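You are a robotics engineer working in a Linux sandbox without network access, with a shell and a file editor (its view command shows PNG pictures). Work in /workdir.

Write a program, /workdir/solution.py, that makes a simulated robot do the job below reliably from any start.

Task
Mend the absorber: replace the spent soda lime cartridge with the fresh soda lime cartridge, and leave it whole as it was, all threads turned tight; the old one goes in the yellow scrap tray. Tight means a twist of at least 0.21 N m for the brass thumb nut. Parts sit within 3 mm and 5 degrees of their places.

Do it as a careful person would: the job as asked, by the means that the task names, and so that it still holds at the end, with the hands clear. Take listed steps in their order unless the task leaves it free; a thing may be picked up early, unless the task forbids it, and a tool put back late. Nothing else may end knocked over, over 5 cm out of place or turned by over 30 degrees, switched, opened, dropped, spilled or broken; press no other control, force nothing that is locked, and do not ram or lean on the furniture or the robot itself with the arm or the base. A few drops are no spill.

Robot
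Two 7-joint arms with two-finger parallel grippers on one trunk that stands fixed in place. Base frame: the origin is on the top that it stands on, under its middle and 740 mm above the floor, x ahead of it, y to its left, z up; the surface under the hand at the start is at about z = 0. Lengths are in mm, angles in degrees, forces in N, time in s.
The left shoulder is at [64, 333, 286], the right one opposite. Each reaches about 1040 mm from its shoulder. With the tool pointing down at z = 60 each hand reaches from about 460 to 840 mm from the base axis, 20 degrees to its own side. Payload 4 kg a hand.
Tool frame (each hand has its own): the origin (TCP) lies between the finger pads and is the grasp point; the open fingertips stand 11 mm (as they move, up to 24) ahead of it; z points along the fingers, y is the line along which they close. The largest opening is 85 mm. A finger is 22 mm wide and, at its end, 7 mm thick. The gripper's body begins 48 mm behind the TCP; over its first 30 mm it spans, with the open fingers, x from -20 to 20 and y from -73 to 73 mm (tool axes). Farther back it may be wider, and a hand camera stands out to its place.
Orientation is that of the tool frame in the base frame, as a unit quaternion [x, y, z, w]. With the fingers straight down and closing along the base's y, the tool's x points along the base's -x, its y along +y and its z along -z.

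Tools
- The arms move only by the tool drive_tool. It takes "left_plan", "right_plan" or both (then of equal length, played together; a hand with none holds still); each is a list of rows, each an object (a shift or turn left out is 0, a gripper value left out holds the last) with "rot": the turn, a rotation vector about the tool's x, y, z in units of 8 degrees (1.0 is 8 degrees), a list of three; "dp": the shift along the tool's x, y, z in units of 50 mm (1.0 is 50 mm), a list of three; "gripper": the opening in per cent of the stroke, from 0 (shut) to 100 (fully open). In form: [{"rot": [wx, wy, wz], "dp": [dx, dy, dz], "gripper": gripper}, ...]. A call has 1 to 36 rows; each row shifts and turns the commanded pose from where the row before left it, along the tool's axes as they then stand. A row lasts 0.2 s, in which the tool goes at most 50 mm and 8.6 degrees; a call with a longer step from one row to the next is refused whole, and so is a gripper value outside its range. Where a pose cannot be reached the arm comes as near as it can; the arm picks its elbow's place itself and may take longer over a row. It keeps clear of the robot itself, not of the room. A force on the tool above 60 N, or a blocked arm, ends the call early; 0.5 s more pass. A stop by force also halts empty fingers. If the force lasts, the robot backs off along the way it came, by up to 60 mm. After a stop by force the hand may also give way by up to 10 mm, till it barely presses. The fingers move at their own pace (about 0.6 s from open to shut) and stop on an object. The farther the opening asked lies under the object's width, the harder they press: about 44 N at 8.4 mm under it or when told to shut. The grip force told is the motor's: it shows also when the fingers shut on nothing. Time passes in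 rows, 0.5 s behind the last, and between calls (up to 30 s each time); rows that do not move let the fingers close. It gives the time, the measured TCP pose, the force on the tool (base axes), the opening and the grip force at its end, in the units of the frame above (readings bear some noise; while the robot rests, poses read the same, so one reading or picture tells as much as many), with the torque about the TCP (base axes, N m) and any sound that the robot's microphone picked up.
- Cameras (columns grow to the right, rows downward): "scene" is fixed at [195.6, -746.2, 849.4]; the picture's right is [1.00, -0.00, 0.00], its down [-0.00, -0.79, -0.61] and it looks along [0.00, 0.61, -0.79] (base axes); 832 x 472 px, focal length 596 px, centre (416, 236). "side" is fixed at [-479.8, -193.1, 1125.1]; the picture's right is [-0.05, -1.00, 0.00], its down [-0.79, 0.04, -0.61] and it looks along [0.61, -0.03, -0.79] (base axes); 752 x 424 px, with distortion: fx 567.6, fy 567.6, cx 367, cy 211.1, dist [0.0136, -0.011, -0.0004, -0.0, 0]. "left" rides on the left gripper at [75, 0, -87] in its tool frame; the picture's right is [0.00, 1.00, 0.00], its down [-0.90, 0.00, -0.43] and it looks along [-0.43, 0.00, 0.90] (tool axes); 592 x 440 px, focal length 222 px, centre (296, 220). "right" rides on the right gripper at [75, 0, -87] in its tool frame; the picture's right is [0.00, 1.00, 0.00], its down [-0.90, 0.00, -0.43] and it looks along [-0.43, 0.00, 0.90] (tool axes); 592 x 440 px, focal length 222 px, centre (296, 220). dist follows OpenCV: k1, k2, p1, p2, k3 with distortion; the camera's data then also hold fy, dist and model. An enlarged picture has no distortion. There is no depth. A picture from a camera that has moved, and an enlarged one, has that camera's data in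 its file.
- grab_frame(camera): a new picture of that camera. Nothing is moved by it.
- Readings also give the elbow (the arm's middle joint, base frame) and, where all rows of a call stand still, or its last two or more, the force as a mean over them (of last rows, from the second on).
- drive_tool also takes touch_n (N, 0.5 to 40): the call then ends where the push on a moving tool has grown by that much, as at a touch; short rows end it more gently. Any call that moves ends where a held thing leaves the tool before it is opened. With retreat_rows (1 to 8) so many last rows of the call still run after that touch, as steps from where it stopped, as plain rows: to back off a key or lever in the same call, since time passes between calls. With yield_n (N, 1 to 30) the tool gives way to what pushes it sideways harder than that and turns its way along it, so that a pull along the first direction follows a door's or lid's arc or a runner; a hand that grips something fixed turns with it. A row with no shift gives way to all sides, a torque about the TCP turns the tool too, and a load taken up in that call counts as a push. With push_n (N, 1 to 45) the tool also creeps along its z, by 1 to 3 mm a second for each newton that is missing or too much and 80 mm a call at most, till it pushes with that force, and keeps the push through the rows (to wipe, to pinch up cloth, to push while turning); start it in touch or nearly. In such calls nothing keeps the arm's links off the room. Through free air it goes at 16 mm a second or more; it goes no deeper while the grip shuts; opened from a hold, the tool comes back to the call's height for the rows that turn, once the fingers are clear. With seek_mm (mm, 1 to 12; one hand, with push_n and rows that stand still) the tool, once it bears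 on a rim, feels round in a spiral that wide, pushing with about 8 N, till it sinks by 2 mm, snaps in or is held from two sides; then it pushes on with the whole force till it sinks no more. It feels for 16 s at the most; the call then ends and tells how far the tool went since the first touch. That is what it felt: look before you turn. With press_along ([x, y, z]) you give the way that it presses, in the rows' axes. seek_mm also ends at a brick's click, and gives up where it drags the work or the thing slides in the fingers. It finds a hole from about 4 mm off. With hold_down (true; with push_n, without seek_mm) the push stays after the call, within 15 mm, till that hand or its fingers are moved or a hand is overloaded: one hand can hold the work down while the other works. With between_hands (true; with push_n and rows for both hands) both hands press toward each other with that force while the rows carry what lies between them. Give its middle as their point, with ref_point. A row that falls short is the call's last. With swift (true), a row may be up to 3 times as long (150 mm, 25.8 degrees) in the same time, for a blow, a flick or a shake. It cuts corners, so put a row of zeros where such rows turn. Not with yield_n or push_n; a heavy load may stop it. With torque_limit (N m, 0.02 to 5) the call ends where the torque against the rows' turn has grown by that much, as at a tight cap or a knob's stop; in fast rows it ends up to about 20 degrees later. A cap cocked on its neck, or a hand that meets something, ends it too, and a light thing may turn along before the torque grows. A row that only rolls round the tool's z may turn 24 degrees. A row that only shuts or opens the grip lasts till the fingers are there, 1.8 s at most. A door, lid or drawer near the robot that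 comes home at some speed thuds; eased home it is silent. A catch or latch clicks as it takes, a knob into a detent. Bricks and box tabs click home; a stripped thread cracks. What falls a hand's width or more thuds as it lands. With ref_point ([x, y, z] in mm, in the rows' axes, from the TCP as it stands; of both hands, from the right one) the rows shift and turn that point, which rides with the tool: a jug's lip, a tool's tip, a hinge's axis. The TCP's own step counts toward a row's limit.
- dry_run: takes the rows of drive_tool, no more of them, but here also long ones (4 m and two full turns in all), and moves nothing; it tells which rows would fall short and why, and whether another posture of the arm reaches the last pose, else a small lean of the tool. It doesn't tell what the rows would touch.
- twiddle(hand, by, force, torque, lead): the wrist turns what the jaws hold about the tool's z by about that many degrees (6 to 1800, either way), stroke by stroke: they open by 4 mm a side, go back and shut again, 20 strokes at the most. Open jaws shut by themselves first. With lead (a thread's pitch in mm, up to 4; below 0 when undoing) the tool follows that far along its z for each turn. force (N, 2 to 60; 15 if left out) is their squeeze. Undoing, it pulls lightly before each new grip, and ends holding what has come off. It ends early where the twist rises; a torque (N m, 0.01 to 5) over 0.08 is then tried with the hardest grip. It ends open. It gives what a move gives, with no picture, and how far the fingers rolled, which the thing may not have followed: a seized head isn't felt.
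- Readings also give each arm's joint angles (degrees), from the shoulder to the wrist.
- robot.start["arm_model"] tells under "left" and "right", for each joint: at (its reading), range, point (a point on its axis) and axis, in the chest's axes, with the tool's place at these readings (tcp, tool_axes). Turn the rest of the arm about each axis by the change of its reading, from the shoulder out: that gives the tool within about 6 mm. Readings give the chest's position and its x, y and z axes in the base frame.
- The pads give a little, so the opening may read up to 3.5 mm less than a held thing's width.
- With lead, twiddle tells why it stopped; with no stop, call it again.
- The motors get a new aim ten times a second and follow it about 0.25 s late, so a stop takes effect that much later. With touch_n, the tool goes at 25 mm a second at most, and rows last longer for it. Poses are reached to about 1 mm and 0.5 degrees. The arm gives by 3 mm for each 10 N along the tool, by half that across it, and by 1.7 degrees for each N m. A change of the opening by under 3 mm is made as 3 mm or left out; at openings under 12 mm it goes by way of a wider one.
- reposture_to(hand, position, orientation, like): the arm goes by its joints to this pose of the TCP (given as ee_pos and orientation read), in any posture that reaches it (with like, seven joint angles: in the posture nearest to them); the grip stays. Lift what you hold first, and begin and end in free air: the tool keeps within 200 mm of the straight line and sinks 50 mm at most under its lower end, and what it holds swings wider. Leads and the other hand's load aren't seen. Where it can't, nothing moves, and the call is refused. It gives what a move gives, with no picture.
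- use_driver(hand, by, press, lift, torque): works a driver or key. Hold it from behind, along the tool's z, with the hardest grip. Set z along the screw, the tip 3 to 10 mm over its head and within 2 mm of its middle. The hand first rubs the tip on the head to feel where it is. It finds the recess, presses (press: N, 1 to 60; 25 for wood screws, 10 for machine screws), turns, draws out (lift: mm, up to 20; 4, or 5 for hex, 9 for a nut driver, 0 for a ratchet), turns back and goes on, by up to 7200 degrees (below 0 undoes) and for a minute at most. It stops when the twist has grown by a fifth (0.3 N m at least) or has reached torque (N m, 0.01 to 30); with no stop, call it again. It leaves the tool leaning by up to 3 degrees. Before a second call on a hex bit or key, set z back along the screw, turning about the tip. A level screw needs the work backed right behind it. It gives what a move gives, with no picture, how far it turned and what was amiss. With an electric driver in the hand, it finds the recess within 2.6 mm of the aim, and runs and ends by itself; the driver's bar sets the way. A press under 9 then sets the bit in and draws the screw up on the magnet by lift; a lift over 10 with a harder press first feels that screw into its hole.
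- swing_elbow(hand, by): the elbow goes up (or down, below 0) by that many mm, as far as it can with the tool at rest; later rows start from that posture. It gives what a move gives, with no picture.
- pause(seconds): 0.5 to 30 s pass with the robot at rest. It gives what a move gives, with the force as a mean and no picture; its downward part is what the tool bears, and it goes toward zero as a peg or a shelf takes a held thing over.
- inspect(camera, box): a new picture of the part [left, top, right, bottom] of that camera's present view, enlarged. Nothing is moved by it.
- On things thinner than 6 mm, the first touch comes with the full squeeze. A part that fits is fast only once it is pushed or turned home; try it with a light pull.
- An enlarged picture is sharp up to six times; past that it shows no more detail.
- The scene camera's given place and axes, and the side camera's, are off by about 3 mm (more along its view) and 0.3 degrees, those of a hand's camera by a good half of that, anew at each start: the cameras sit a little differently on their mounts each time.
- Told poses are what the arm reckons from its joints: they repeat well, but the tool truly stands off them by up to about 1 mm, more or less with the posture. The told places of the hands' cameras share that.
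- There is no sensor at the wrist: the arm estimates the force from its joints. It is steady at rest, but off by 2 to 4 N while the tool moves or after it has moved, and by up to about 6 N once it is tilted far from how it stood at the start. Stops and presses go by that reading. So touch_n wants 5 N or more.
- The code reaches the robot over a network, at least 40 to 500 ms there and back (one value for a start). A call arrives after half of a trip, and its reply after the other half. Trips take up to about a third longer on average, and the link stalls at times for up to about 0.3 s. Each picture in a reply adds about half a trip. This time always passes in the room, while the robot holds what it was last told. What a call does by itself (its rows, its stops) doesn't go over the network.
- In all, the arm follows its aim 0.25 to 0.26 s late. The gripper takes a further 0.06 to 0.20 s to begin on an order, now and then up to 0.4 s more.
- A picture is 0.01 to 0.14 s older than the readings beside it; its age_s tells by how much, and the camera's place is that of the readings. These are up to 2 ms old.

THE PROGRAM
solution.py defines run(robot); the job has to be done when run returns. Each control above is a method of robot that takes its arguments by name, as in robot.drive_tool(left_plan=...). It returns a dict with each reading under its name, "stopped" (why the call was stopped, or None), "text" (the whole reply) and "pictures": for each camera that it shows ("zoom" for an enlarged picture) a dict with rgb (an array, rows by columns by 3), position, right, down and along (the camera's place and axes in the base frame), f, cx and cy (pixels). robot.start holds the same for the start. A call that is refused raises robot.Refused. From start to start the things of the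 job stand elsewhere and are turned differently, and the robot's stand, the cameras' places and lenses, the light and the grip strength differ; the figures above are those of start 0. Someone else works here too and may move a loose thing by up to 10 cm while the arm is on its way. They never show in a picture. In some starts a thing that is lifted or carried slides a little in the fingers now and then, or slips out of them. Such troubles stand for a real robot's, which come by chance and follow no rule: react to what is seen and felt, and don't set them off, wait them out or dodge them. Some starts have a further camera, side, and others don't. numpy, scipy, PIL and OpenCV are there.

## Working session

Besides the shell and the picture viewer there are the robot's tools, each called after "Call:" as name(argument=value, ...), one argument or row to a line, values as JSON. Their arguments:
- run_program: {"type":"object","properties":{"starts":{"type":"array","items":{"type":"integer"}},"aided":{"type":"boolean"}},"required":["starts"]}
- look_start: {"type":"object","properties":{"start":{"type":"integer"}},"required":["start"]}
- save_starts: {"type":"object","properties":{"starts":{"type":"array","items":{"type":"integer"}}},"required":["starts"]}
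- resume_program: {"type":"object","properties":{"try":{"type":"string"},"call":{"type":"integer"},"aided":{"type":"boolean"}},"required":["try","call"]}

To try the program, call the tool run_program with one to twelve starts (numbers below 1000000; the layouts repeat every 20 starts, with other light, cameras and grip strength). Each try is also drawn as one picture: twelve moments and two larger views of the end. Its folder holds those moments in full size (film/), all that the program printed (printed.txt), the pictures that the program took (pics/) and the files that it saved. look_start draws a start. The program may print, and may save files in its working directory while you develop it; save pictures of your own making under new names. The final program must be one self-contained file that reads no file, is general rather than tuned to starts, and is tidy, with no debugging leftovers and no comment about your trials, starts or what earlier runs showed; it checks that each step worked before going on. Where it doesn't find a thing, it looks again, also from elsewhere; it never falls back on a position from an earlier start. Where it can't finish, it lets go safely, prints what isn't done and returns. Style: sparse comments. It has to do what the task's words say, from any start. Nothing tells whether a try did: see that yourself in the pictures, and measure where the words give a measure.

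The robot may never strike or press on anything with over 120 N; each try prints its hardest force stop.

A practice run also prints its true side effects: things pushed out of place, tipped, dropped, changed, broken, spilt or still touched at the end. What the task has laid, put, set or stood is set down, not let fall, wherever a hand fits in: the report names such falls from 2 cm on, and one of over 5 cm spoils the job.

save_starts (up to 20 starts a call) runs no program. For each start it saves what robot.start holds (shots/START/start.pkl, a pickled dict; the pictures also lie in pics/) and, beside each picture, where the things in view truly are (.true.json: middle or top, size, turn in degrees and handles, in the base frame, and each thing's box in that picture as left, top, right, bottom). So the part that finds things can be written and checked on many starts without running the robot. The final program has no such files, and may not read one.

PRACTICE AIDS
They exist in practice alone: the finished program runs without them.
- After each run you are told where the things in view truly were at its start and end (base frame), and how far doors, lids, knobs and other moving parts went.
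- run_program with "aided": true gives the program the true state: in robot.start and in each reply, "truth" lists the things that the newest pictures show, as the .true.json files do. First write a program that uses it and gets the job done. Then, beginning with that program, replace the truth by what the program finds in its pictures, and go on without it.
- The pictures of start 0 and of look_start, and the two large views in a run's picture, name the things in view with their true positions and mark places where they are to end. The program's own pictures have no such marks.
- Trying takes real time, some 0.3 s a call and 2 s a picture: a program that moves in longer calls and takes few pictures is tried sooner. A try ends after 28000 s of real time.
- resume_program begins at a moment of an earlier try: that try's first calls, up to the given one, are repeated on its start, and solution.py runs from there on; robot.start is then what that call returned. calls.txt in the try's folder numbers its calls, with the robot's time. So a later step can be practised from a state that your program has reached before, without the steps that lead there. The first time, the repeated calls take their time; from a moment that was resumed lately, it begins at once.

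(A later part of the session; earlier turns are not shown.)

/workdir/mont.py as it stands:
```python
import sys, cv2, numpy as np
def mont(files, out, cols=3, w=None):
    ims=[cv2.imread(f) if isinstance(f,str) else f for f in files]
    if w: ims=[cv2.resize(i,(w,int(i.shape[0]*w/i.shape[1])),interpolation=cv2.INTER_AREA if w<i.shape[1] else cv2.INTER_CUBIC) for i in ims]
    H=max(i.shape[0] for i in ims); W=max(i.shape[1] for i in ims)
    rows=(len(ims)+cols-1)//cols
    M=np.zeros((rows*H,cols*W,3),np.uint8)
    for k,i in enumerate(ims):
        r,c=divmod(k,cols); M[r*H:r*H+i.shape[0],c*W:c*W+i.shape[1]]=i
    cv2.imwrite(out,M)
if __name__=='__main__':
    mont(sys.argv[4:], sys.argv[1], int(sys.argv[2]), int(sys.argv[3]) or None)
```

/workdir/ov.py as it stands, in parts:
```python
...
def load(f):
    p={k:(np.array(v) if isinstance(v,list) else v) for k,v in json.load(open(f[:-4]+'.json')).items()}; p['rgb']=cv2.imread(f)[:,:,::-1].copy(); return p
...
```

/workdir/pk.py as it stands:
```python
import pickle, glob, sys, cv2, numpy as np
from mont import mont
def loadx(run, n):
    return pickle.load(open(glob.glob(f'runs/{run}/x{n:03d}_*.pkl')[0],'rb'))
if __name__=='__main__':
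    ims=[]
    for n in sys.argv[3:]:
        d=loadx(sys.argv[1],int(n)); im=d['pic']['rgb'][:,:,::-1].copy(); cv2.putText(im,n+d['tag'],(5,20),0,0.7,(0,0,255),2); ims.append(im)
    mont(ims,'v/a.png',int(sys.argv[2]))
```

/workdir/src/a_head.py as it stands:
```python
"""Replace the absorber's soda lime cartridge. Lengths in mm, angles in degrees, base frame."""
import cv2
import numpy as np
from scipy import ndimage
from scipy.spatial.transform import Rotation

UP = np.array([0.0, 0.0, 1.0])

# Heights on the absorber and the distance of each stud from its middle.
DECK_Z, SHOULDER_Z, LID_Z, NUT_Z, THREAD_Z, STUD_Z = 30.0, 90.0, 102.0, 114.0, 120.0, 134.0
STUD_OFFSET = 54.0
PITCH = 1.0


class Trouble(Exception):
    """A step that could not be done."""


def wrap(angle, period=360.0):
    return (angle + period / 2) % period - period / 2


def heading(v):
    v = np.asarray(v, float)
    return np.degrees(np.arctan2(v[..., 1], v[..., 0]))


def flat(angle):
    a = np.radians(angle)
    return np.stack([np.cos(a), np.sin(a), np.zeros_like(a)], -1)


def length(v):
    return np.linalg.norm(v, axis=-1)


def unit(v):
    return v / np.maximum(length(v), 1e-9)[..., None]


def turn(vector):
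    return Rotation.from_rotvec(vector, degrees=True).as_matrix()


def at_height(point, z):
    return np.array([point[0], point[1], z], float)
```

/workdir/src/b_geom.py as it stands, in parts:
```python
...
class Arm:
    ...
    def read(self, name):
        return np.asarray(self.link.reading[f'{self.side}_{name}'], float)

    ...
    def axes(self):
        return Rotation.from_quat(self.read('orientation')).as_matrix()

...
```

View /workdir/v/b.png

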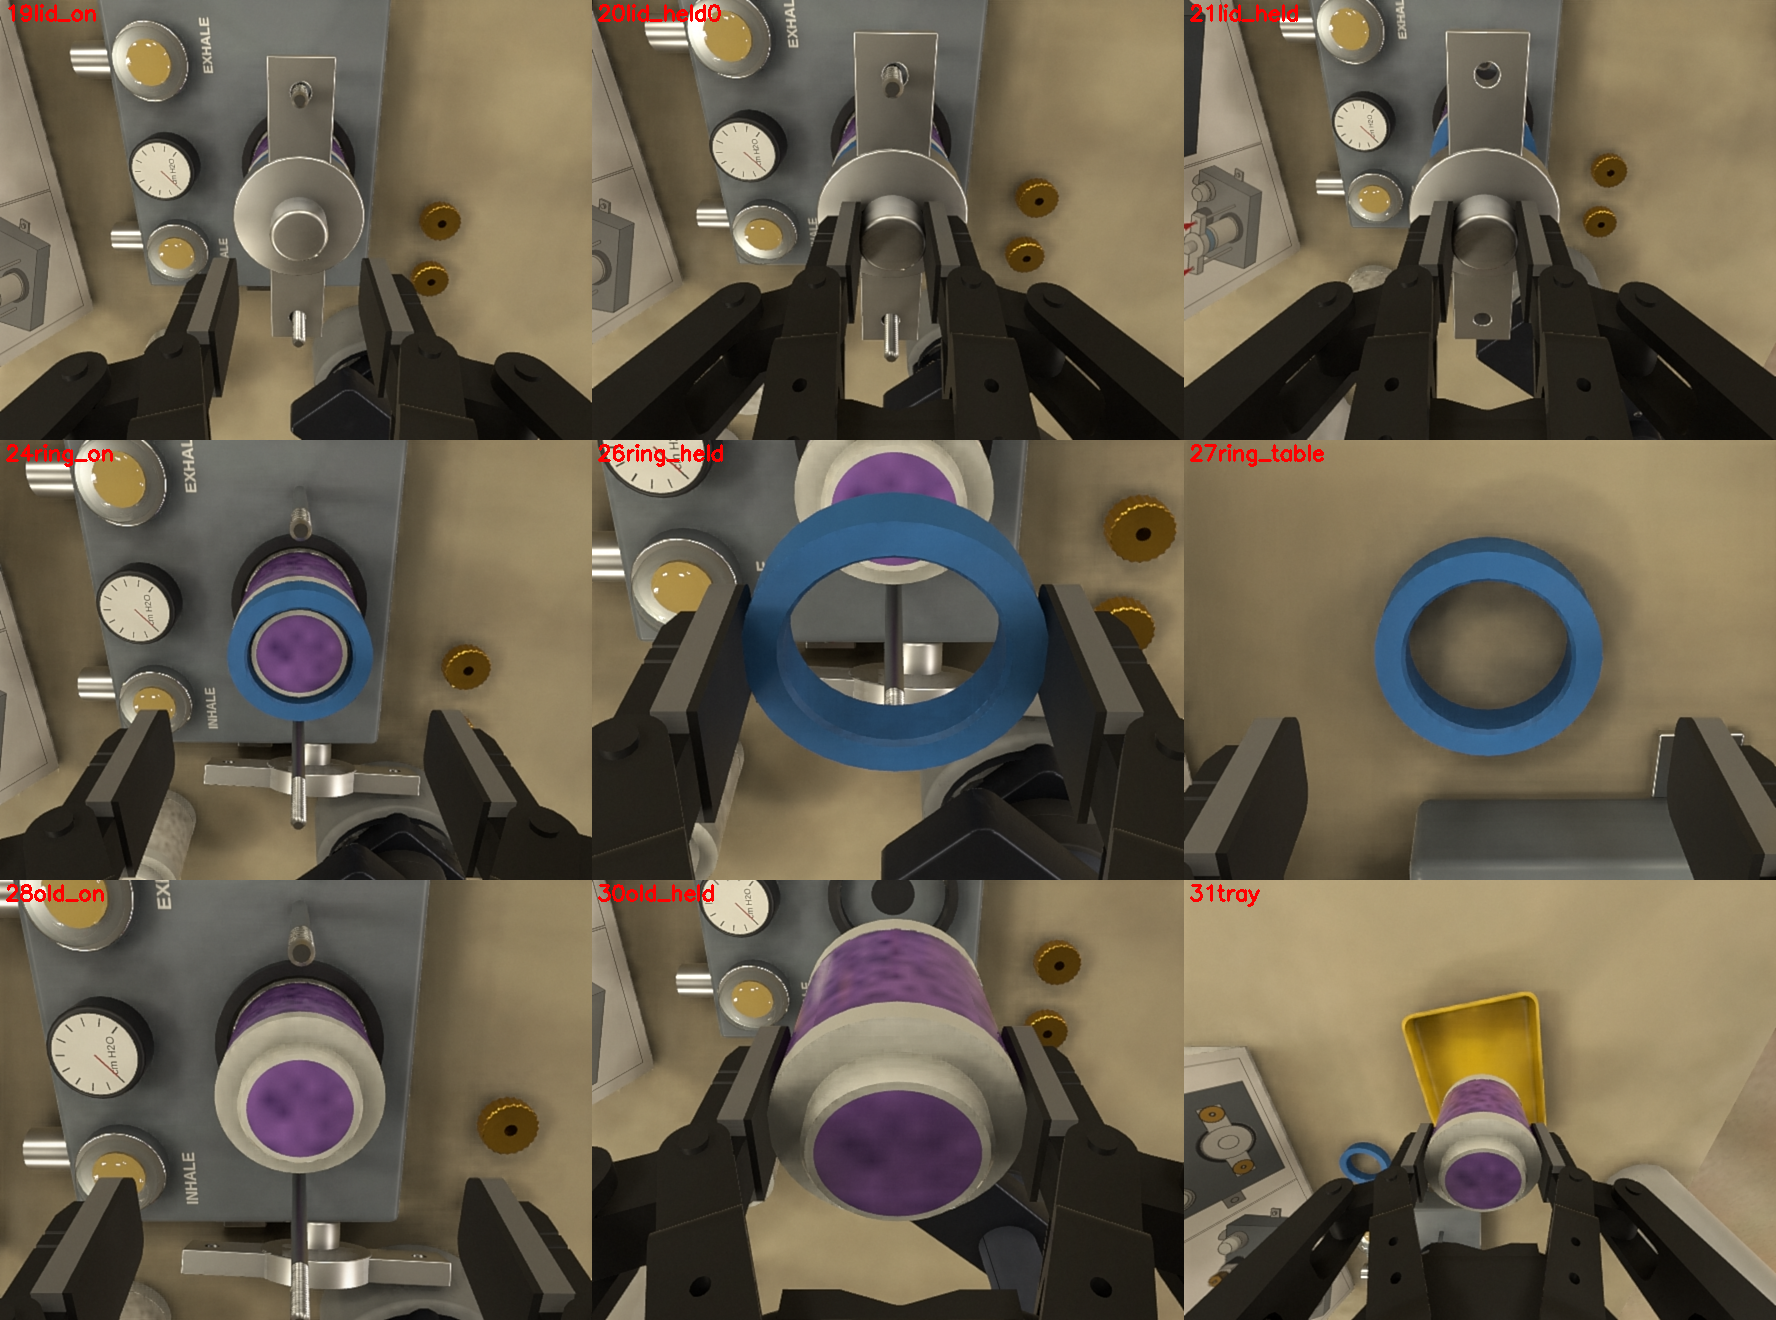

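View /workdir/v/a.png

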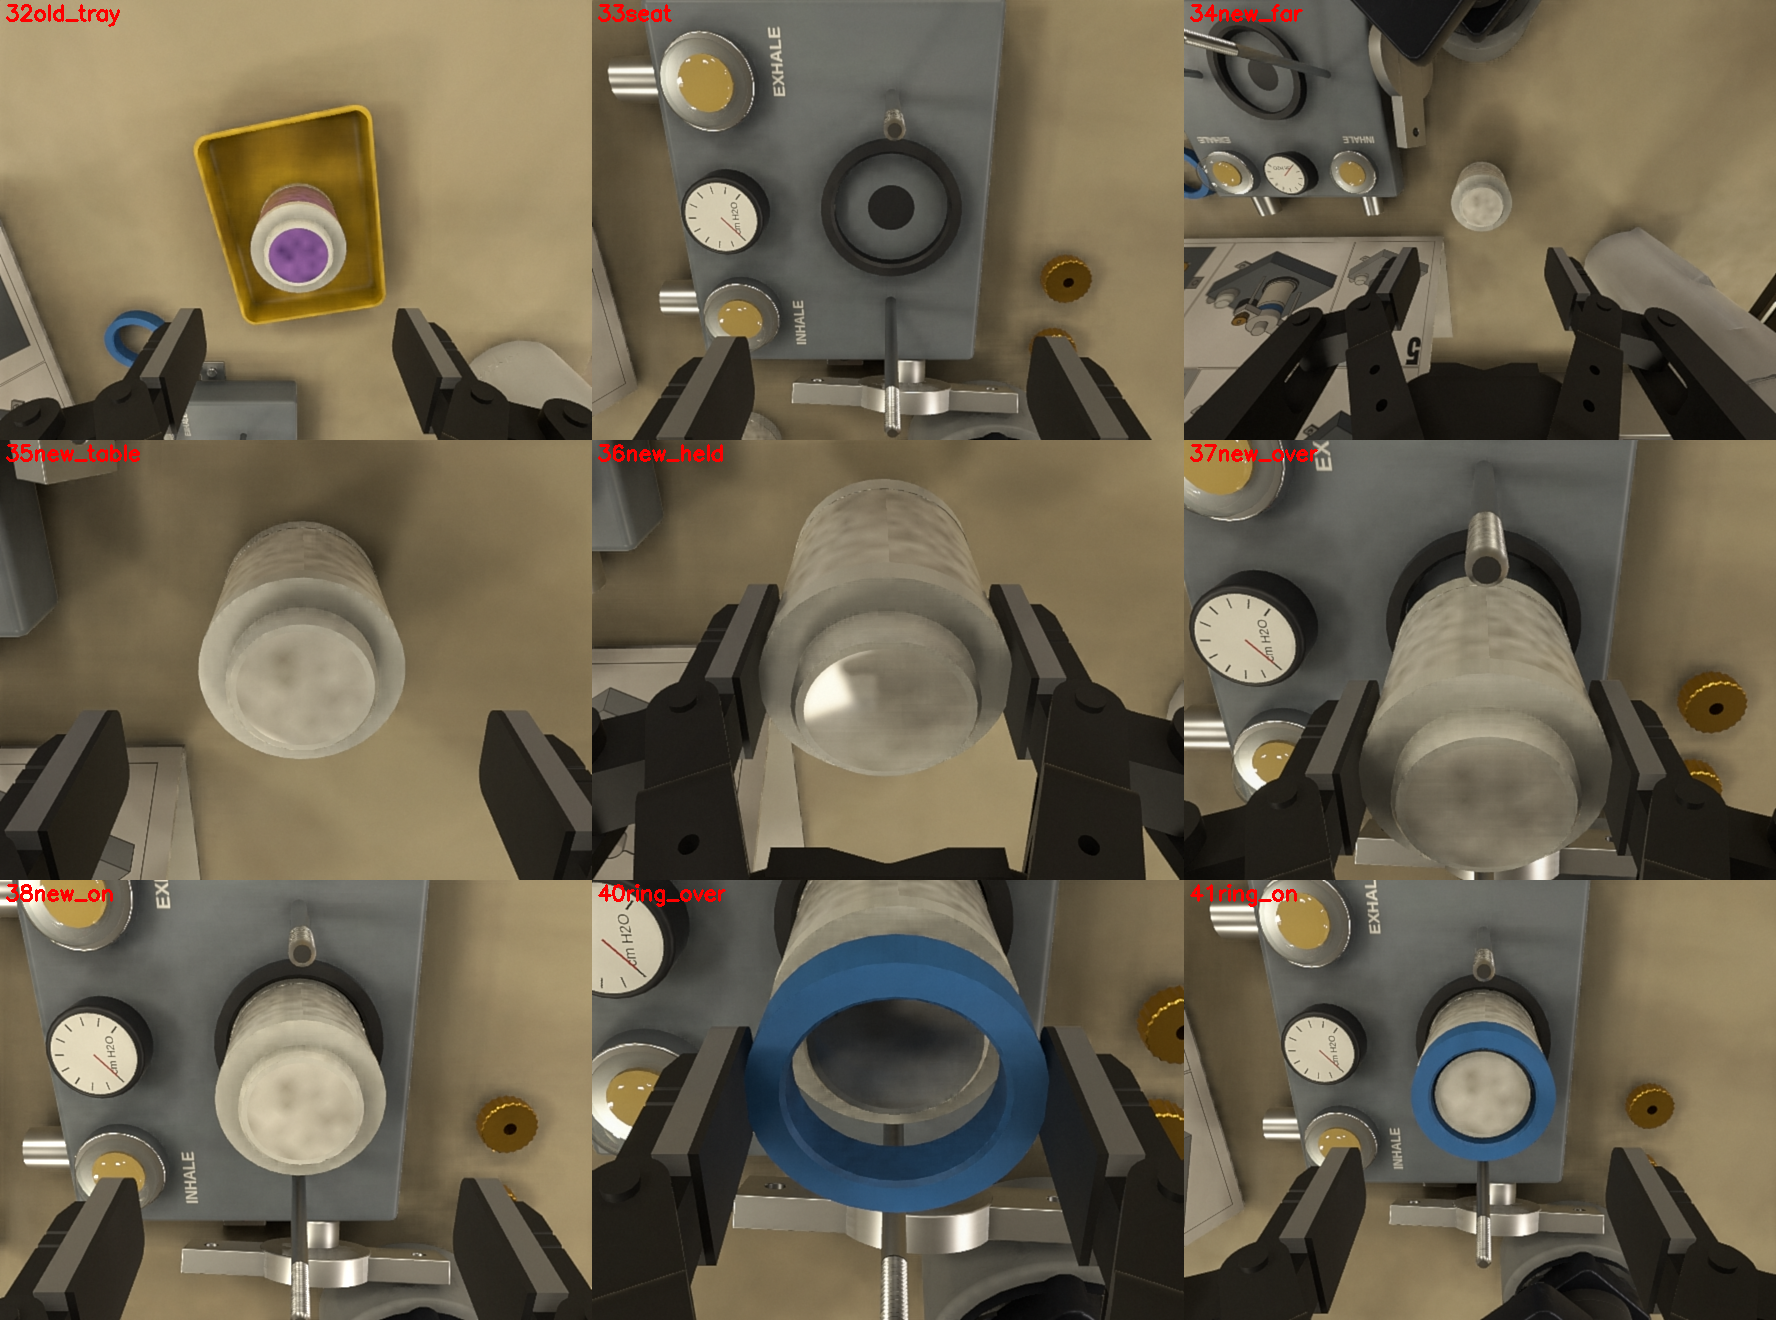

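```bash
cd /workdir && python3 - <<'E'
import pickle, numpy as np, json, glob
from mont import mont
ims=[]
for i in range(20):
    s=pickle.load(open(f'shots/{i}/start.pkl','rb'))
    P=s['pictures']
    if i<20: print(i,{c:(p['rgb'].shape[:2],round(p['f']),'D' if 'dist' in p else '') for c,p in P.items()}, np.round(P['scene']['position']), s['left_ee_pos'], s['right_ee_pos'])
    ims.append(P['scene']['rgb'][:,:,::-1].copy())
mont(ims,'v/a.png',4,480)
for t in json.load(open('shots/0/pics/000_scene.true.json'))['things']: print(t)
E
```

```text
0 {'scene': ((472, 832), 596, ''), 'right': ((440, 592), 222, ''), 'left': ((440, 592), 222, ''), 'side': ((424, 752), 568, 'D')} [ 196. -746.  849.] [370.1, -68.7, 373.9] [383.2, -495.6, 318.2]
1 {'scene': ((472, 832), 440, ''), 'right': ((440, 592), 222, ''), 'left': ((440, 592), 222, ''), 'side': ((424, 752), 501, 'D')} [ -19. -140. 1006.] [542.4, 27.3, 308.7] [473.1, -421.0, 320.8]
2 {'scene': ((472, 832), 648, ''), 'right': ((440, 592), 222, ''), 'left': ((440, 592), 222, ''), 'side': ((424, 752), 568, 'D')} [ -8. 349. 807.] [457.7, -47.5, 406.3] [394.9, -528.8, 336.7]
3 {'scene': ((472, 832), 436, ''), 'right': ((440, 592), 222, ''), 'left': ((440, 592), 222, ''), 'side': ((424, 752), 568, 'D')} [-279. -162.  903.] [454.9, -66.0, 371.4] [448.4, -483.7, 369.5]
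4 {'scene': ((472, 832), 586, ''), 'right': ((440, 592), 222, ''), 'left': ((440, 592), 222, ''), 'side': ((424, 752), 568, 'D')} [ 256. -756.  799.] [543.1, 2.0, 314.3] [483.2, -465.1, 342.3]
5 {'scene': ((472, 832), 535, ''), 'right': ((440, 592), 222, ''), 'left': ((440, 592), 222, ''), 'side': ((424, 752), 568, 'D')} [-243. -266.  853.] [459.8, -15.2, 406.9] [402.2, -574.2, 360.9]
6 {'scene': ((472, 832), 558, ''), 'right': ((440, 592), 222, ''), 'left': ((440, 592), 222, ''), 'side': ((424, 752), 568, 'D')} [ 323. -747.  855.] [542.1, -25.3, 329.7] [423.8, -484.4, 316.7]
7 {'scene': ((472, 832), 648, ''), 'right': ((440, 592), 222, ''), 'left': ((440, 592), 222, ''), 'side': ((424, 752), 568, 'D')} [-273. -383. 1343.] [458.8, -34.3, 374.4] [392.7, -581.2, 345.7]
8 {'scene': ((472, 832), 549, ''), 'right': ((440, 592), 222, ''), 'left': ((440, 592), 222, ''), 'side': ((424, 752), 568, 'D')} [-85. 438. 680.] [543.4, -5.6, 316.4] [469.1, -529.5, 352.2]
9 {'scene': ((472, 832), 648, ''), 'right': ((440, 592), 222, ''), 'left': ((440, 592), 222, ''), 'side': ((424, 752), 568, 'D')} [ 155. -318. 1007.] [460.1, -1.6, 399.6] [361.3, -515.7, 393.0]
10 {'scene': ((472, 832), 648, ''), 'right': ((440, 592), 222, ''), 'left': ((440, 592), 222, ''), 'side': ((424, 752), 568, 'D')} [-349.    6.  696.] [453.3, -75.4, 344.2] [422.5, -591.7, 316.6]
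11 {'scene': ((472, 832), 599, ''), 'right': ((440, 592), 222, ''), 'left': ((440, 592), 222, ''), 'side': ((424, 752), 568, 'D')} [-129.  184. 1031.] [473.4, 501.9, 328.2] [369.7, 69.0, 335.8]
12 {'scene': ((472, 832), 648, ''), 'right': ((440, 592), 222, ''), 'left': ((440, 592), 222, ''), 'side': ((424, 752), 550, 'D')} [1023. -670. 1046.] [536.7, -86.2, 276.9] [393.0, -488.6, 404.8]
13 {'scene': ((472, 832), 648, ''), 'right': ((440, 592), 222, ''), 'left': ((440, 592), 222, ''), 'side': ((424, 752), 398, 'D')} [-728.   51.  812.] [459.0, -27.4, 406.2] [406.2, -599.4, 319.7]
14 {'scene': ((472, 832), 648, ''), 'right': ((440, 592), 222, ''), 'left': ((440, 592), 222, ''), 'side': ((424, 752), 568, 'D')} [  237. -1013.  1054.] [543.0, -9.2, 307.3] [409.3, -475.0, 402.1]
15 {'scene': ((472, 832), 648, ''), 'right': ((440, 592), 222, ''), 'left': ((440, 592), 222, ''), 'side': ((424, 752), 535, 'D')} [-765.  -76. 1398.] [459.7, 9.3, 367.8] [452.9, -479.1, 356.1]
16 {'scene': ((472, 832), 524, ''), 'right': ((440, 592), 222, ''), 'left': ((440, 592), 222, ''), 'side': ((424, 752), 561, 'D')} [ -21. -264. 1008.] [459.4, 16.4, 375.2] [454.1, -510.6, 316.4]
17 {'scene': ((472, 832), 648, ''), 'right': ((440, 592), 222, ''), 'left': ((440, 592), 222, ''), 'side': ((424, 752), 347, 'D')} [ 934. -659. 1067.] [456.4, -55.7, 403.2] [404.5, -479.4, 391.1]
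18 {'scene': ((472, 832), 550, ''), 'right': ((440, 592), 222, ''), 'left': ((440, 592), 222, ''), 'side': ((424, 752), 473, 'D')} [ 241. -933.  623.] [455.8, -61.1, 386.7] [421.8, -492.5, 397.2]
19 {'scene': ((472, 832), 630, ''), 'right': ((440, 592), 222, ''), 'left': ((440, 592), 222, ''), 'side': ((424, 752), 568, 'D')} [-100.  159.  991.] [407.0, 429.8, 341.0] [376.2, 16.0, 314.6]
{'name': 'fresh soda lime cartridge', 'centre': [159.0, 26.0, 34.0], 'size': [56.0, 56.0, 68.0], 'yaw': -154.0, 'tilt': 0, 'foot_top_z': [0.0, 68.0], 'box': [378, 158, 408, 201]}
{'name': 'seal ring', 'centre': [207.0, -189.0, 96.0], 'size': [56.0, 56.0, 12.0], 'yaw': -45.0, 'tilt': 0, 'foot_top_z': [90.0, 102.0], 'box': [402, 254, 429, 268]}
{'name': 'clamp lid', 'centre': [207.0, -189.0, 116.0], 'size': [134.0, 58.0, 29.0], 'yaw': -45.0, 'tilt': 0, 'foot_top_z': [102.0, 131.0], 'box': [384, 224, 457, 279]}
{'name': 'brass thumb nut', 'centre': [169.0, -151.0, 121.0], 'size': [28.0, 28.0, 15.0], 'yaw': -45.0, 'tilt': 0, 'foot_top_z': [114.0, 129.0], 'box': [387, 213, 405, 230]}
{'name': 'brass thumb nut', 'centre': [245.0, -227.0, 121.0], 'size': [28.0, 28.0, 15.0], 'yaw': -45.0, 'tilt': 0, 'foot_top_z': [114.0, 129.0], 'box': [436, 252, 455, 270]}
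{'name': 'spent soda lime cartridge', 'centre': [207.0, -189.0, 64.0], 'size': [56.0, 56.0, 68.0], 'yaw': -45.0, 'tilt': 0, 'foot_top_z': [30.0, 98.0], 'box': [402, 257, 436, 287]}
{'name': 'yellow scrap tray', 'top': [413.0, -337.0, 4.0], 'size': [134.0, 104.0], 'yaw': -57.0}
{'name': 'leaflet', 'centre': [429.0, 8.0, 133.0], 'size': [420.0, 193.0, 265.0], 'yaw': -48.0, 'tilt': 0, 'foot_top_z': [0.0, 265.0], 'box': [424, 30, 658, 264]}
{'name': 'scrap tray', 'centre': [413.0, -337.0, 15.0], 'size': [140.0, 110.0, 30.0], 'yaw': -57.0, 'tilt': 0, 'foot_top_z': [0.0, 30.0], 'box': [499, 320, 609, 417]}
```

View /workdir/v/a.png

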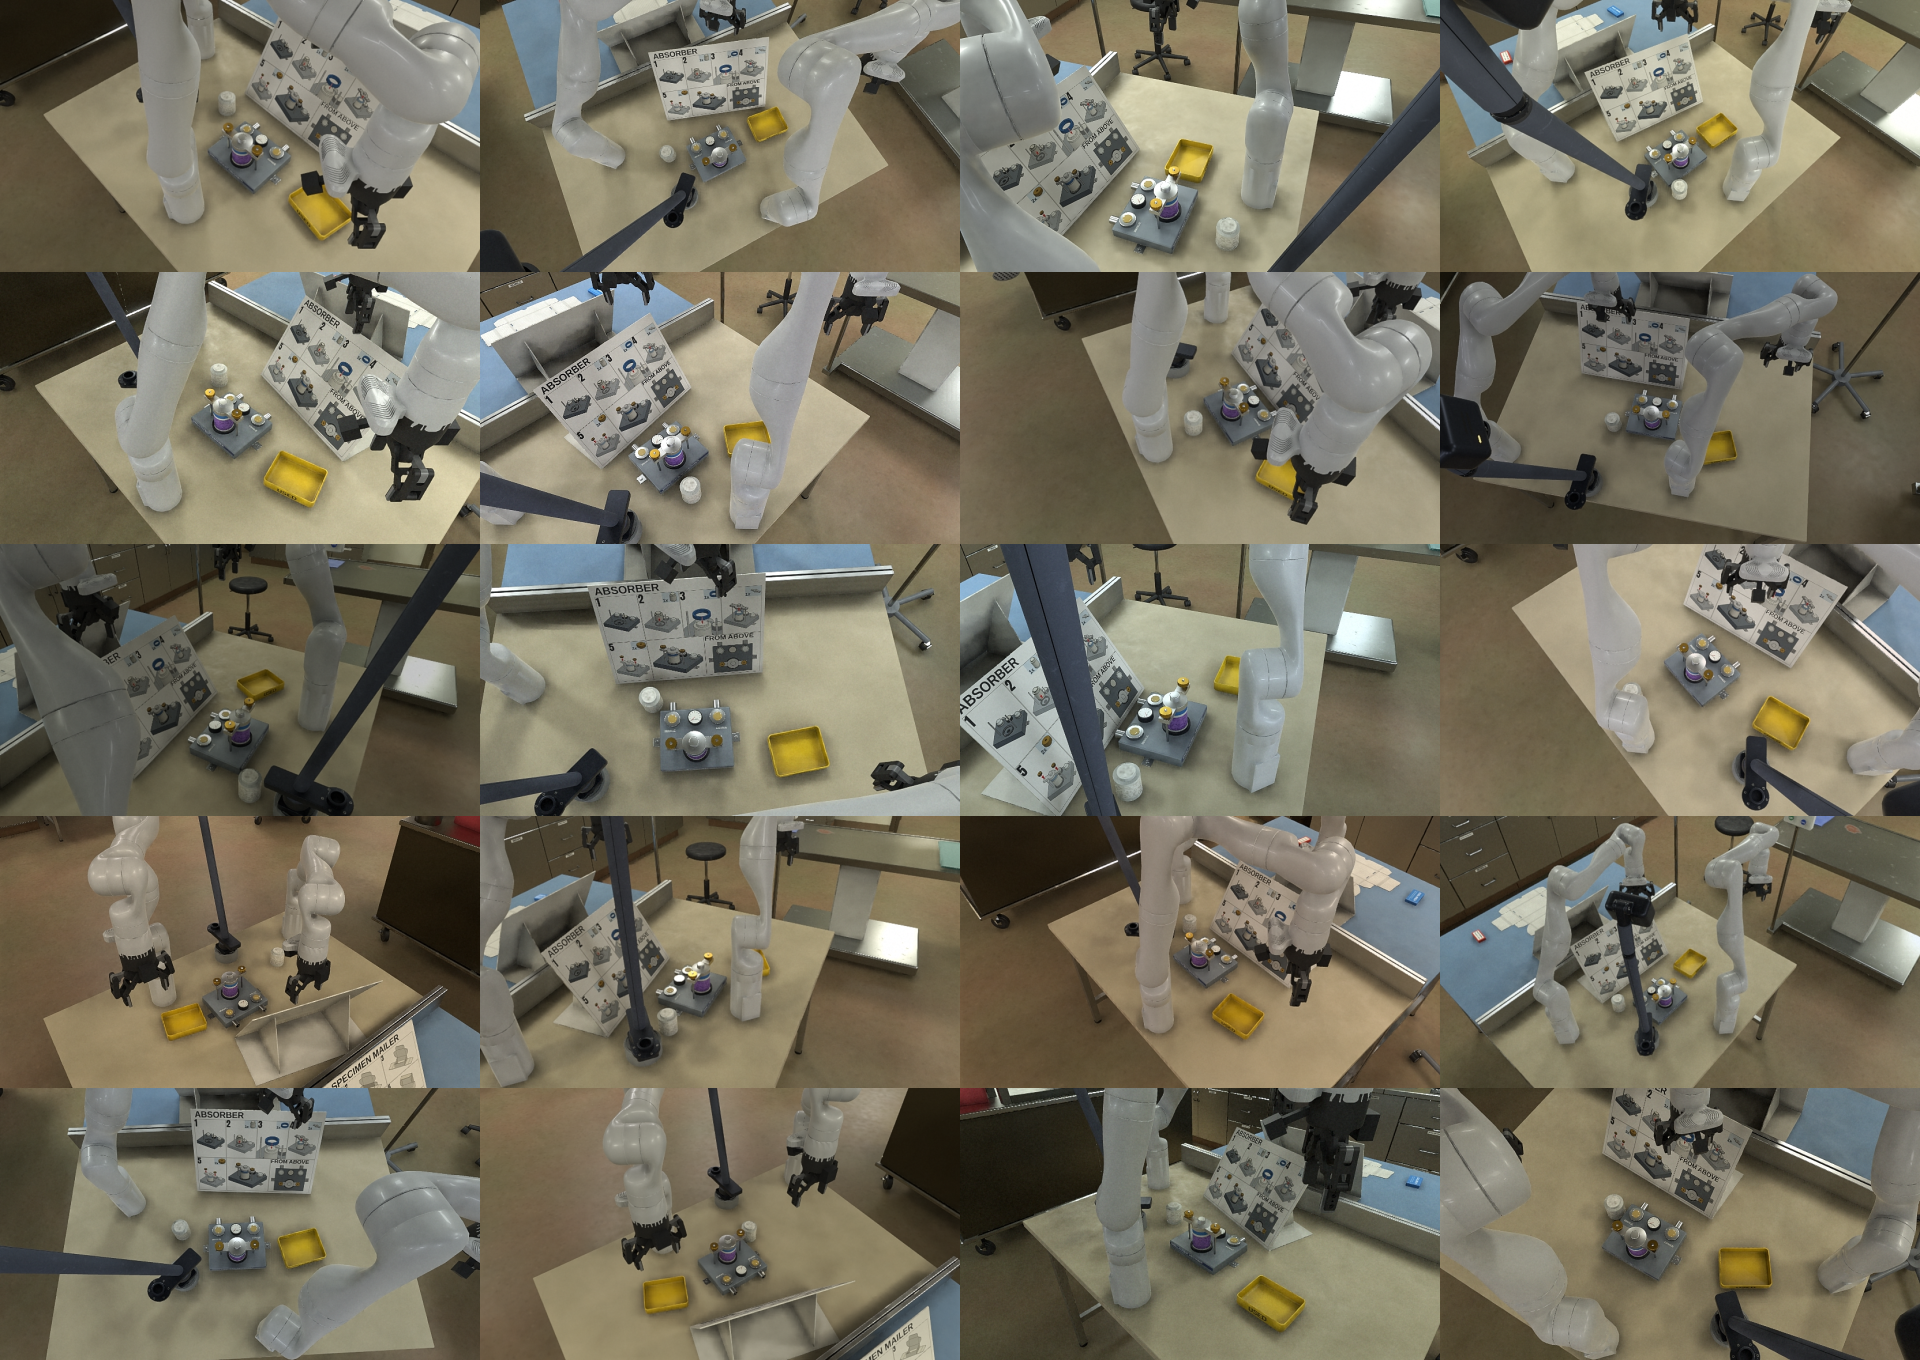

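```bash
cd /workdir && cat > src/c_vision.py <<'E'


# ---------------------------------------------------------------- outlines of the parts

class Model:
    """A rigid thing of upright drums and blocks, with samples of its sharp edges.

    A drum is (x, y, radius, bottom, top), a block (x, y, half length, half width, bottom, top)
    and a bore (x, y, radius, top). An edge shows when one of its two faces is turned to the eye.
    """

    def __init__(self, drums=(), blocks=(), bores=(), spacing=2.0):
        self.drums, self.blocks, self.bores = list(drums), list(blocks), list(bores)
        edges = []
        for x, y, radius, bottom, top in self.drums:
            edges += [self.rim(x, y, radius, top, 1, spacing), self.rim(x, y, radius, bottom, -1, spacing)]
        for x, y, long, wide, bottom, top in self.blocks:
            for angle, out, half in ((0, long, wide), (90, wide, long), (180, long, wide), (270, wide, long)):
                along = np.linspace(-half, half, int(2 * half / spacing) + 3)[1:-1, None] * flat(angle + 90.0)
                for z, sign in ((top, 1), (bottom, -1)):
                    points = (x, y, z) + out * flat(float(angle)) + along
                    edges.append(np.stack(np.broadcast_arrays(points, flat(float(angle)), sign * UP), 1))
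        edges = np.concatenate(edges)
        edges = [edges[self.depth(edges[:, 0] + 0.5 * edges[:, 1]) > 0.2]]
        edges += [self.rim(x, y, radius, top, 1, spacing / 2) for x, y, radius, top in self.bores]
        self.edges = np.concatenate(edges)
        self.edges = self.edges[np.random.default_rng(0).permutation(len(self.edges))]

    @staticmethod
    def rim(x, y, radius, z, sign, spacing):
        out = flat(np.linspace(0, 360, int(2 * np.pi * radius / spacing) + 1, endpoint=False))
        return np.stack(np.broadcast_arrays((x, y, z) + radius * out, out, sign * UP), 1)

    def depth(self, points):
        """Distance from the solid, below zero inside it."""
        gaps = [np.maximum(length(points[..., :2] - (x, y)) - radius, np.abs(2 * points[..., 2] - low - top) / 2 - (top - low) / 2)
                for x, y, radius, low, top in self.drums]
        gaps += [(np.abs(points - (x, y, (low + top) / 2)) - (long, wide, (top - low) / 2)).max(-1)
                 for x, y, long, wide, low, top in self.blocks]
        return np.min(gaps, 0)

    def outline(self, eye, most=None):
        """Points and directions of the edges that show from an eye in the model's frame."""
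        points, walls, ends = self.edges[:, 0], self.edges[:, 1], self.edges[:, 2]
        sight = unit(eye - points)
        shown = np.maximum((sight * walls).sum(1), (sight * ends).sum(1)) > 0.05
        points, ways = [points[shown]], [np.cross(UP, walls[shown])]
        for x, y, radius, low, top in self.drums:
            away = length(eye[:2] - (x, y))
            if away > 1.3 * radius:
                heights = np.arange(low + 2, top - 1, 3.0)[:, None] * UP
                for sign in (-1, 1):
                    angle = heading(eye[:2] - (x, y)) + sign * np.degrees(np.arccos(radius / away))
                    points.append((x, y, 0) + radius * flat(angle) + heights)
                    ways.append(UP + 0 * heights)
        points, ways = np.concatenate(points), np.concatenate(ways)
        toward = points[:, None] + unit(eye - points)[:, None] * np.r_[1.5:12:1.5, 12:160:4][:, None]
        shown = np.flatnonzero(self.depth(toward).min(1) > -0.2)
        if most and len(shown) > most:
            shown = shown[np.linspace(0, len(shown) - 1, most).astype(int)]
        return points[shown], ways[shown]


# ---------------------------------------------------------------- pictures

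OPPONENT = np.array([[1, 1, 1], [3, -3, 0], [1.5, 1.5, -3]], np.float32).T / 3


class View:
    """A picture and its camera. Colours are logarithms: light, red to green, yellow to blue."""

    def __init__(self, picture, shift=0.0):
        self.eye = np.asarray(picture['position'], float) + shift
        self.axes = np.array([picture['right'], picture['down'], picture['along']], float)
        self.f, self.centre = picture['f'], np.array([picture['cx'], picture['cy']]) - 0.5
        self.colour = np.log(picture['rgb'].astype(np.float32) + 6) @ OPPONENT
        self.fields = {}

    def project(self, points):
        seen = (points - self.eye) @ self.axes.T
        return np.where(seen[..., 2:] > 20, self.centre + self.f * seen[..., :2] / np.maximum(seen[..., 2:], 20), -1e4)

    def normals(self, points, ways):
        along = unit(self.project(points + 0.1 * ways) - self.project(points))
        return along[..., ::-1] * (1, -1)

    def on_level(self, pixel, z):
        ray = np.append((pixel - self.centre) / self.f, 1) @ self.axes
        return self.eye + ray * (z - self.eye[2]) / ray[2]

    def scale(self, point):
        """Pixels per mm."""
        return self.f / max((point - self.eye) @ self.axes[2], 20)

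    def inside(self, pixels):
        return ((pixels > 1) & (pixels < np.array(self.colour.shape[1::-1]) - 2)).all(-1)

    @staticmethod
    def sample(image, pixels):
        maps = pixels.reshape(-1, pixels.shape[-2], 2).astype(np.float32)
        parts = [cv2.remap(image, maps[i:i + 30000], None, cv2.INTER_LINEAR) for i in range(0, len(maps), 30000)]
        return np.concatenate(parts).reshape(pixels.shape[:-1] + image.shape[2:])

    def field(self, blur):
        """For each pixel, the doubled angle of its edge as a vector, of length near 1 on a clear one."""
        blur = round(max(blur, 0.7), 1)
        if blur not in self.fields:
            smooth = cv2.GaussianBlur(self.colour * np.float32([1, 2.5, 2.5]), (0, 0), max(blur / 2, 0.8))
            dx, dy = (cv2.Sobel(smooth, -1, *order) / 8 for order in ((1, 0), (0, 1)))
            tensor = np.dstack([(dx * dx - dy * dy).sum(2), 2 * (dx * dy).sum(2), (dx * dx + dy * dy).sum(2)])
            tensor /= tensor[..., 2:] + (0.035 / max(blur / 2, 1.2)) ** 2
            self.fields[blur] = cv2.GaussianBlur(tensor[..., :2], (0, 0), blur / 2)
        return self.fields[blur]

    def agreement(self, points, ways, blur):
        """How well the picture's edges run along each outline, from -1 to 1."""
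        n, field = self.normals(points, ways), self.sample(self.field(blur), self.project(points))
        return (field[..., 0] * (n[..., 0] ** 2 - n[..., 1] ** 2) + 2 * field[..., 1] * n[..., 0] * n[..., 1]).mean(-1)

    def nearest_edges(self, pixels, normals, reach):
        """For each pixel, how far along its normal the likeliest edge lies, and its weight."""
        offsets = np.linspace(-reach, reach, 25)
        smooth = cv2.GaussianBlur(self.colour * np.float32([1, 2.5, 2.5]), (0, 0), max(reach / 10, 0.7))
        strip = pixels[:, None] + offsets[:, None] * normals[:, None]
        half = max(reach / 12, 0.6) * normals[:, None]
        strength = length(self.sample(smooth, strip + half) - self.sample(smooth, strip - half))
        middle = strength[:, 1:-1]
        peaks = np.where((middle >= strength[:, :-2]) & (middle >= strength[:, 2:]), middle / (middle + 0.05), 0)
        peaks = peaks * np.exp(-(offsets[1:-1] / reach) ** 2)
        rows, best = np.arange(len(pixels)), peaks.argmax(1) + 1
        before, at, after = (strength[rows, best + k] for k in (-1, 0, 1))
        between = np.clip(0.5 * (after - before) / np.maximum(2 * at - before - after, 1e-6), -0.5, 0.5)
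        return offsets[best] + between * reach / 12, peaks.max(1) * self.inside(strip).all(1)


def fit(draw, guess, slack, reaches):
    """Moves the parameters until the drawn outlines lie on the pictures' edges.

    draw(parameters) lists (view, points, directions); slack is how far each parameter may well be
    off, and reaches are the mm within which edges are sought, round by round.
    """
    guess, slack = np.array(guess, float), np.array(slack, float)
    values = guess.copy()
    for reach in reaches:
        drawn = draw(values)
        moved = [draw(values + 0.01 * step) for step in np.diag(slack)]
        rates, gaps, weights = [], [], []
        for k, (view, points, ways) in enumerate(drawn):
            pixels, normals, scale = view.project(points), view.normals(points, ways), view.scale(points.mean(0))
            span = max(reach * scale, 2.5)
            gap, weight = view.nearest_edges(pixels, normals, span)
            shifts = [((other[k][0].project(other[k][1]) - pixels) * normals).sum(1) for other in moved]
            rates.append(100 * np.array(shifts).T / span), gaps.append(gap / span), weights.append(weight)
        rates, gaps, weights = np.concatenate(rates), np.concatenate(gaps), np.concatenate(weights)
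        step = np.zeros(len(values))
        for width in (0.8, 0.5, 0.3, 0.2, 0.2):
            weighted = rates.T * weights / (1 + ((gaps - rates @ step) / width) ** 2)
            step = np.linalg.solve(weighted @ rates + 0.3 * np.eye(len(step)), weighted @ gaps - 0.3 * (values - guess) / slack)
        values = values + step * slack
    return values
E
cat > vt.py <<'E'
import pickle, json, glob, time, sys, copy, numpy as np
exec(open('src/a_head.py').read()+open('src/b_geom.py').read()+open('src/c_vision.py').read())
from pk import loadx
from mont import mont
np.set_printoptions(suppress=True, precision=2, linewidth=200)
def overlay(pic, view, pts, col=(0,255,0), k=1, im=None):
    if im is None:
        im=pic['rgb'][:,:,::-1].copy()
        if k!=1: im=cv2.resize(im,None,fx=k,fy=k,interpolation=cv2.INTER_CUBIC)
    for p in view.project(pts):
        if abs(p).max()<5000: cv2.circle(im,tuple(((p+0.5)*k*16-8).astype(int)),12,col,-1,cv2.LINE_AA,4)
    return im
def things(d,name): return [t for t in d['truth'] if t['name']==name]
E
cat > t1.py <<'E'
from vt import *
def top_model():
    return Model(drums=[(0,0,29,102,114),(0,0,12,114,131),(54,0,13.5,119,129),(-54,0,13.5,119,129)],blocks=[(0,0,67,13,102,114)])
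M=top_model()
for run in ('007_start14','007_start16','007_start21'):
    ds=[loadx(run,n) for n in (1,2,3,4)]
    t=things(ds[0],'clamp lid')[0]; C=np.array(t['centre'],float); C[2]=0
    vs=[View(d['pic']) for d in ds]
    R=turn((0,0,t['yaw']))
    outs=[M.outline((v.eye-C)@R) for v in vs]
    def draw(p):
        R=turn((0,0,p[2])); res=[]
        for d,v,(pts,w) in zip(ds,vs,outs):
            res.append((v,pts@R.T+(p[0],p[1],0)-d['axes']@p[3:6],w@R.T))
        return res
    t0=time.time()
    p=fit(draw,[C[0],C[1],t['yaw'],0,0,0],[5,5,3,3,3,3],(4,3,2,1,0.7,0.7)); print(run,C,t['yaw'],p,time.time()-t0,[x['centre'] for x in things(ds[0],'brass thumb nut')])
    print([v.agreement(a,b,2) for v,a,b in draw(p)])
    if run.endswith('14'): mont([overlay(d['pic'],v,a,k=1.5) for d,(v,a,b) in zip(ds,draw(p))],'v/a.png',2)
E
python3 t1.py
```

```text
007_start14 [172. -83.   0.] -45.0 [171.41 -83.08 -44.88   0.67  -1.73  -2.86] 0.10306239128112793 [[134.0, -45.0, 121.0], [210.0, -121.0, 121.0]]
[np.float64(0.822747765404781), np.float64(0.7473153966192382), np.float64(0.7554059960716457), np.float64(0.7650169340261906)]
007_start16 [172. -83.   0.] -45.0 [171.37 -83.08 -44.9    0.97   0.44  -0.77] 0.09084892272949219 [[134.0, -45.0, 121.0], [210.0, -121.0, 121.0]]
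[np.float64(0.7891148096227576), np.float64(0.728816223013521), np.float64(0.7292174473352986), np.float64(0.7521837138315938)]
007_start21 [172. -83.   0.] -45.0 [170.78 -82.92 -45.09   3.18  -0.1   -4.99] 0.09214329719543457 [[134.0, -45.0, 121.0], [210.0, -121.0, 121.0]]
[np.float64(0.7595913581032344), np.float64(0.729891421934887), np.float64(0.7226320908341215), np.float64(0.7279529118036908)]
```

View /workdir/v/a.png

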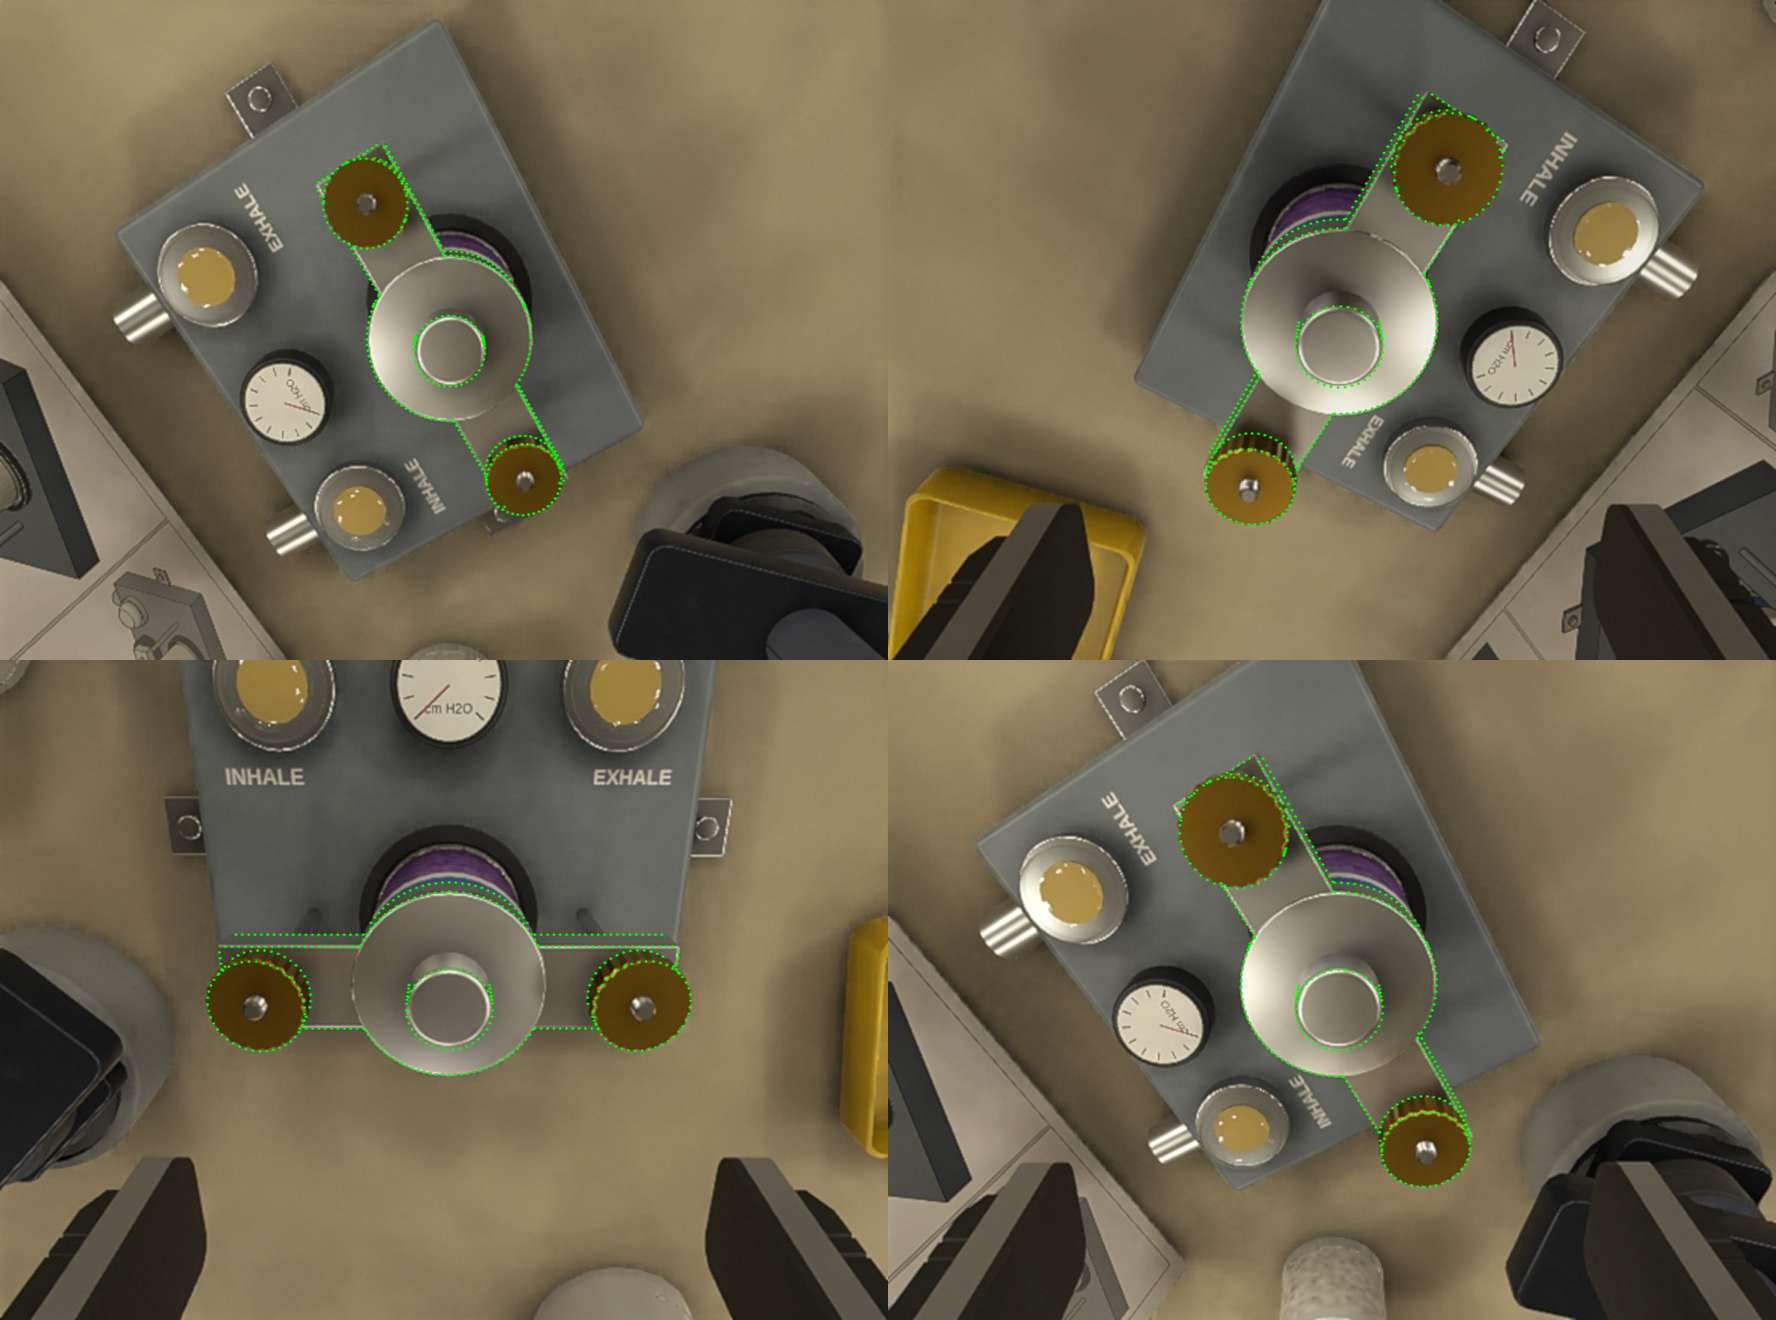

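```bash
cd /workdir && cat >> vt.py <<'E'
CAL={'007_start14':([171.41,-83.08,0],-44.88,[0.67,-1.73,-2.86]),'007_start16':([171.37,-83.08,0],-44.9,[0.97,0.44,-0.77]),'007_start21':([170.78,-82.92,0],-45.09,[3.18,-0.1,-4.99])}
def cview(run,n):
    d=loadx(run,n); return d,View(d['pic'],d['axes']@np.array(CAL[run][2]))
def plan(d,v,C,yaw,z,lo,hi,k=3,grid=10):
    us=np.arange(lo[0],hi[0],1/k); vs=np.arange(hi[1],lo[1],-1/k); U,V=np.meshgrid(us,vs)
    P=np.stack([U,V,U*0+z],-1)@turn((0,0,yaw)).T+C
    im=View.sample(d['pic']['rgb'][:,:,::-1].copy(),v.project(P)); im=cv2.convertScaleAbs(im,alpha=1.3)
    for u in range(int(np.ceil(lo[0]/grid))*grid,hi[0],grid):
        for w in range(int(np.ceil(lo[1]/grid))*grid,hi[1],grid):
            cv2.circle(im,(int((u-lo[0])*k),int((hi[1]-w)*k)),2 if u%50==0 and w%50==0 else 1,(0,0,255) if u%50==0 and w%50==0 else (0,255,0),-1)
    return im
E
cat > t1.py <<'E'
from vt import *
run='007_start14'; C,yaw,_=CAL[run]; ims=[]
for n,z in ((1,30),(33,30),(1,3),(3,3)):
    d,v=cview(run,n); ims.append(plan(d,v,C,yaw,z,(-130,-70),(130,145),3))
mont(ims,'v/a.png',2)
E
python3 t1.py
```

```text
(no output)
```

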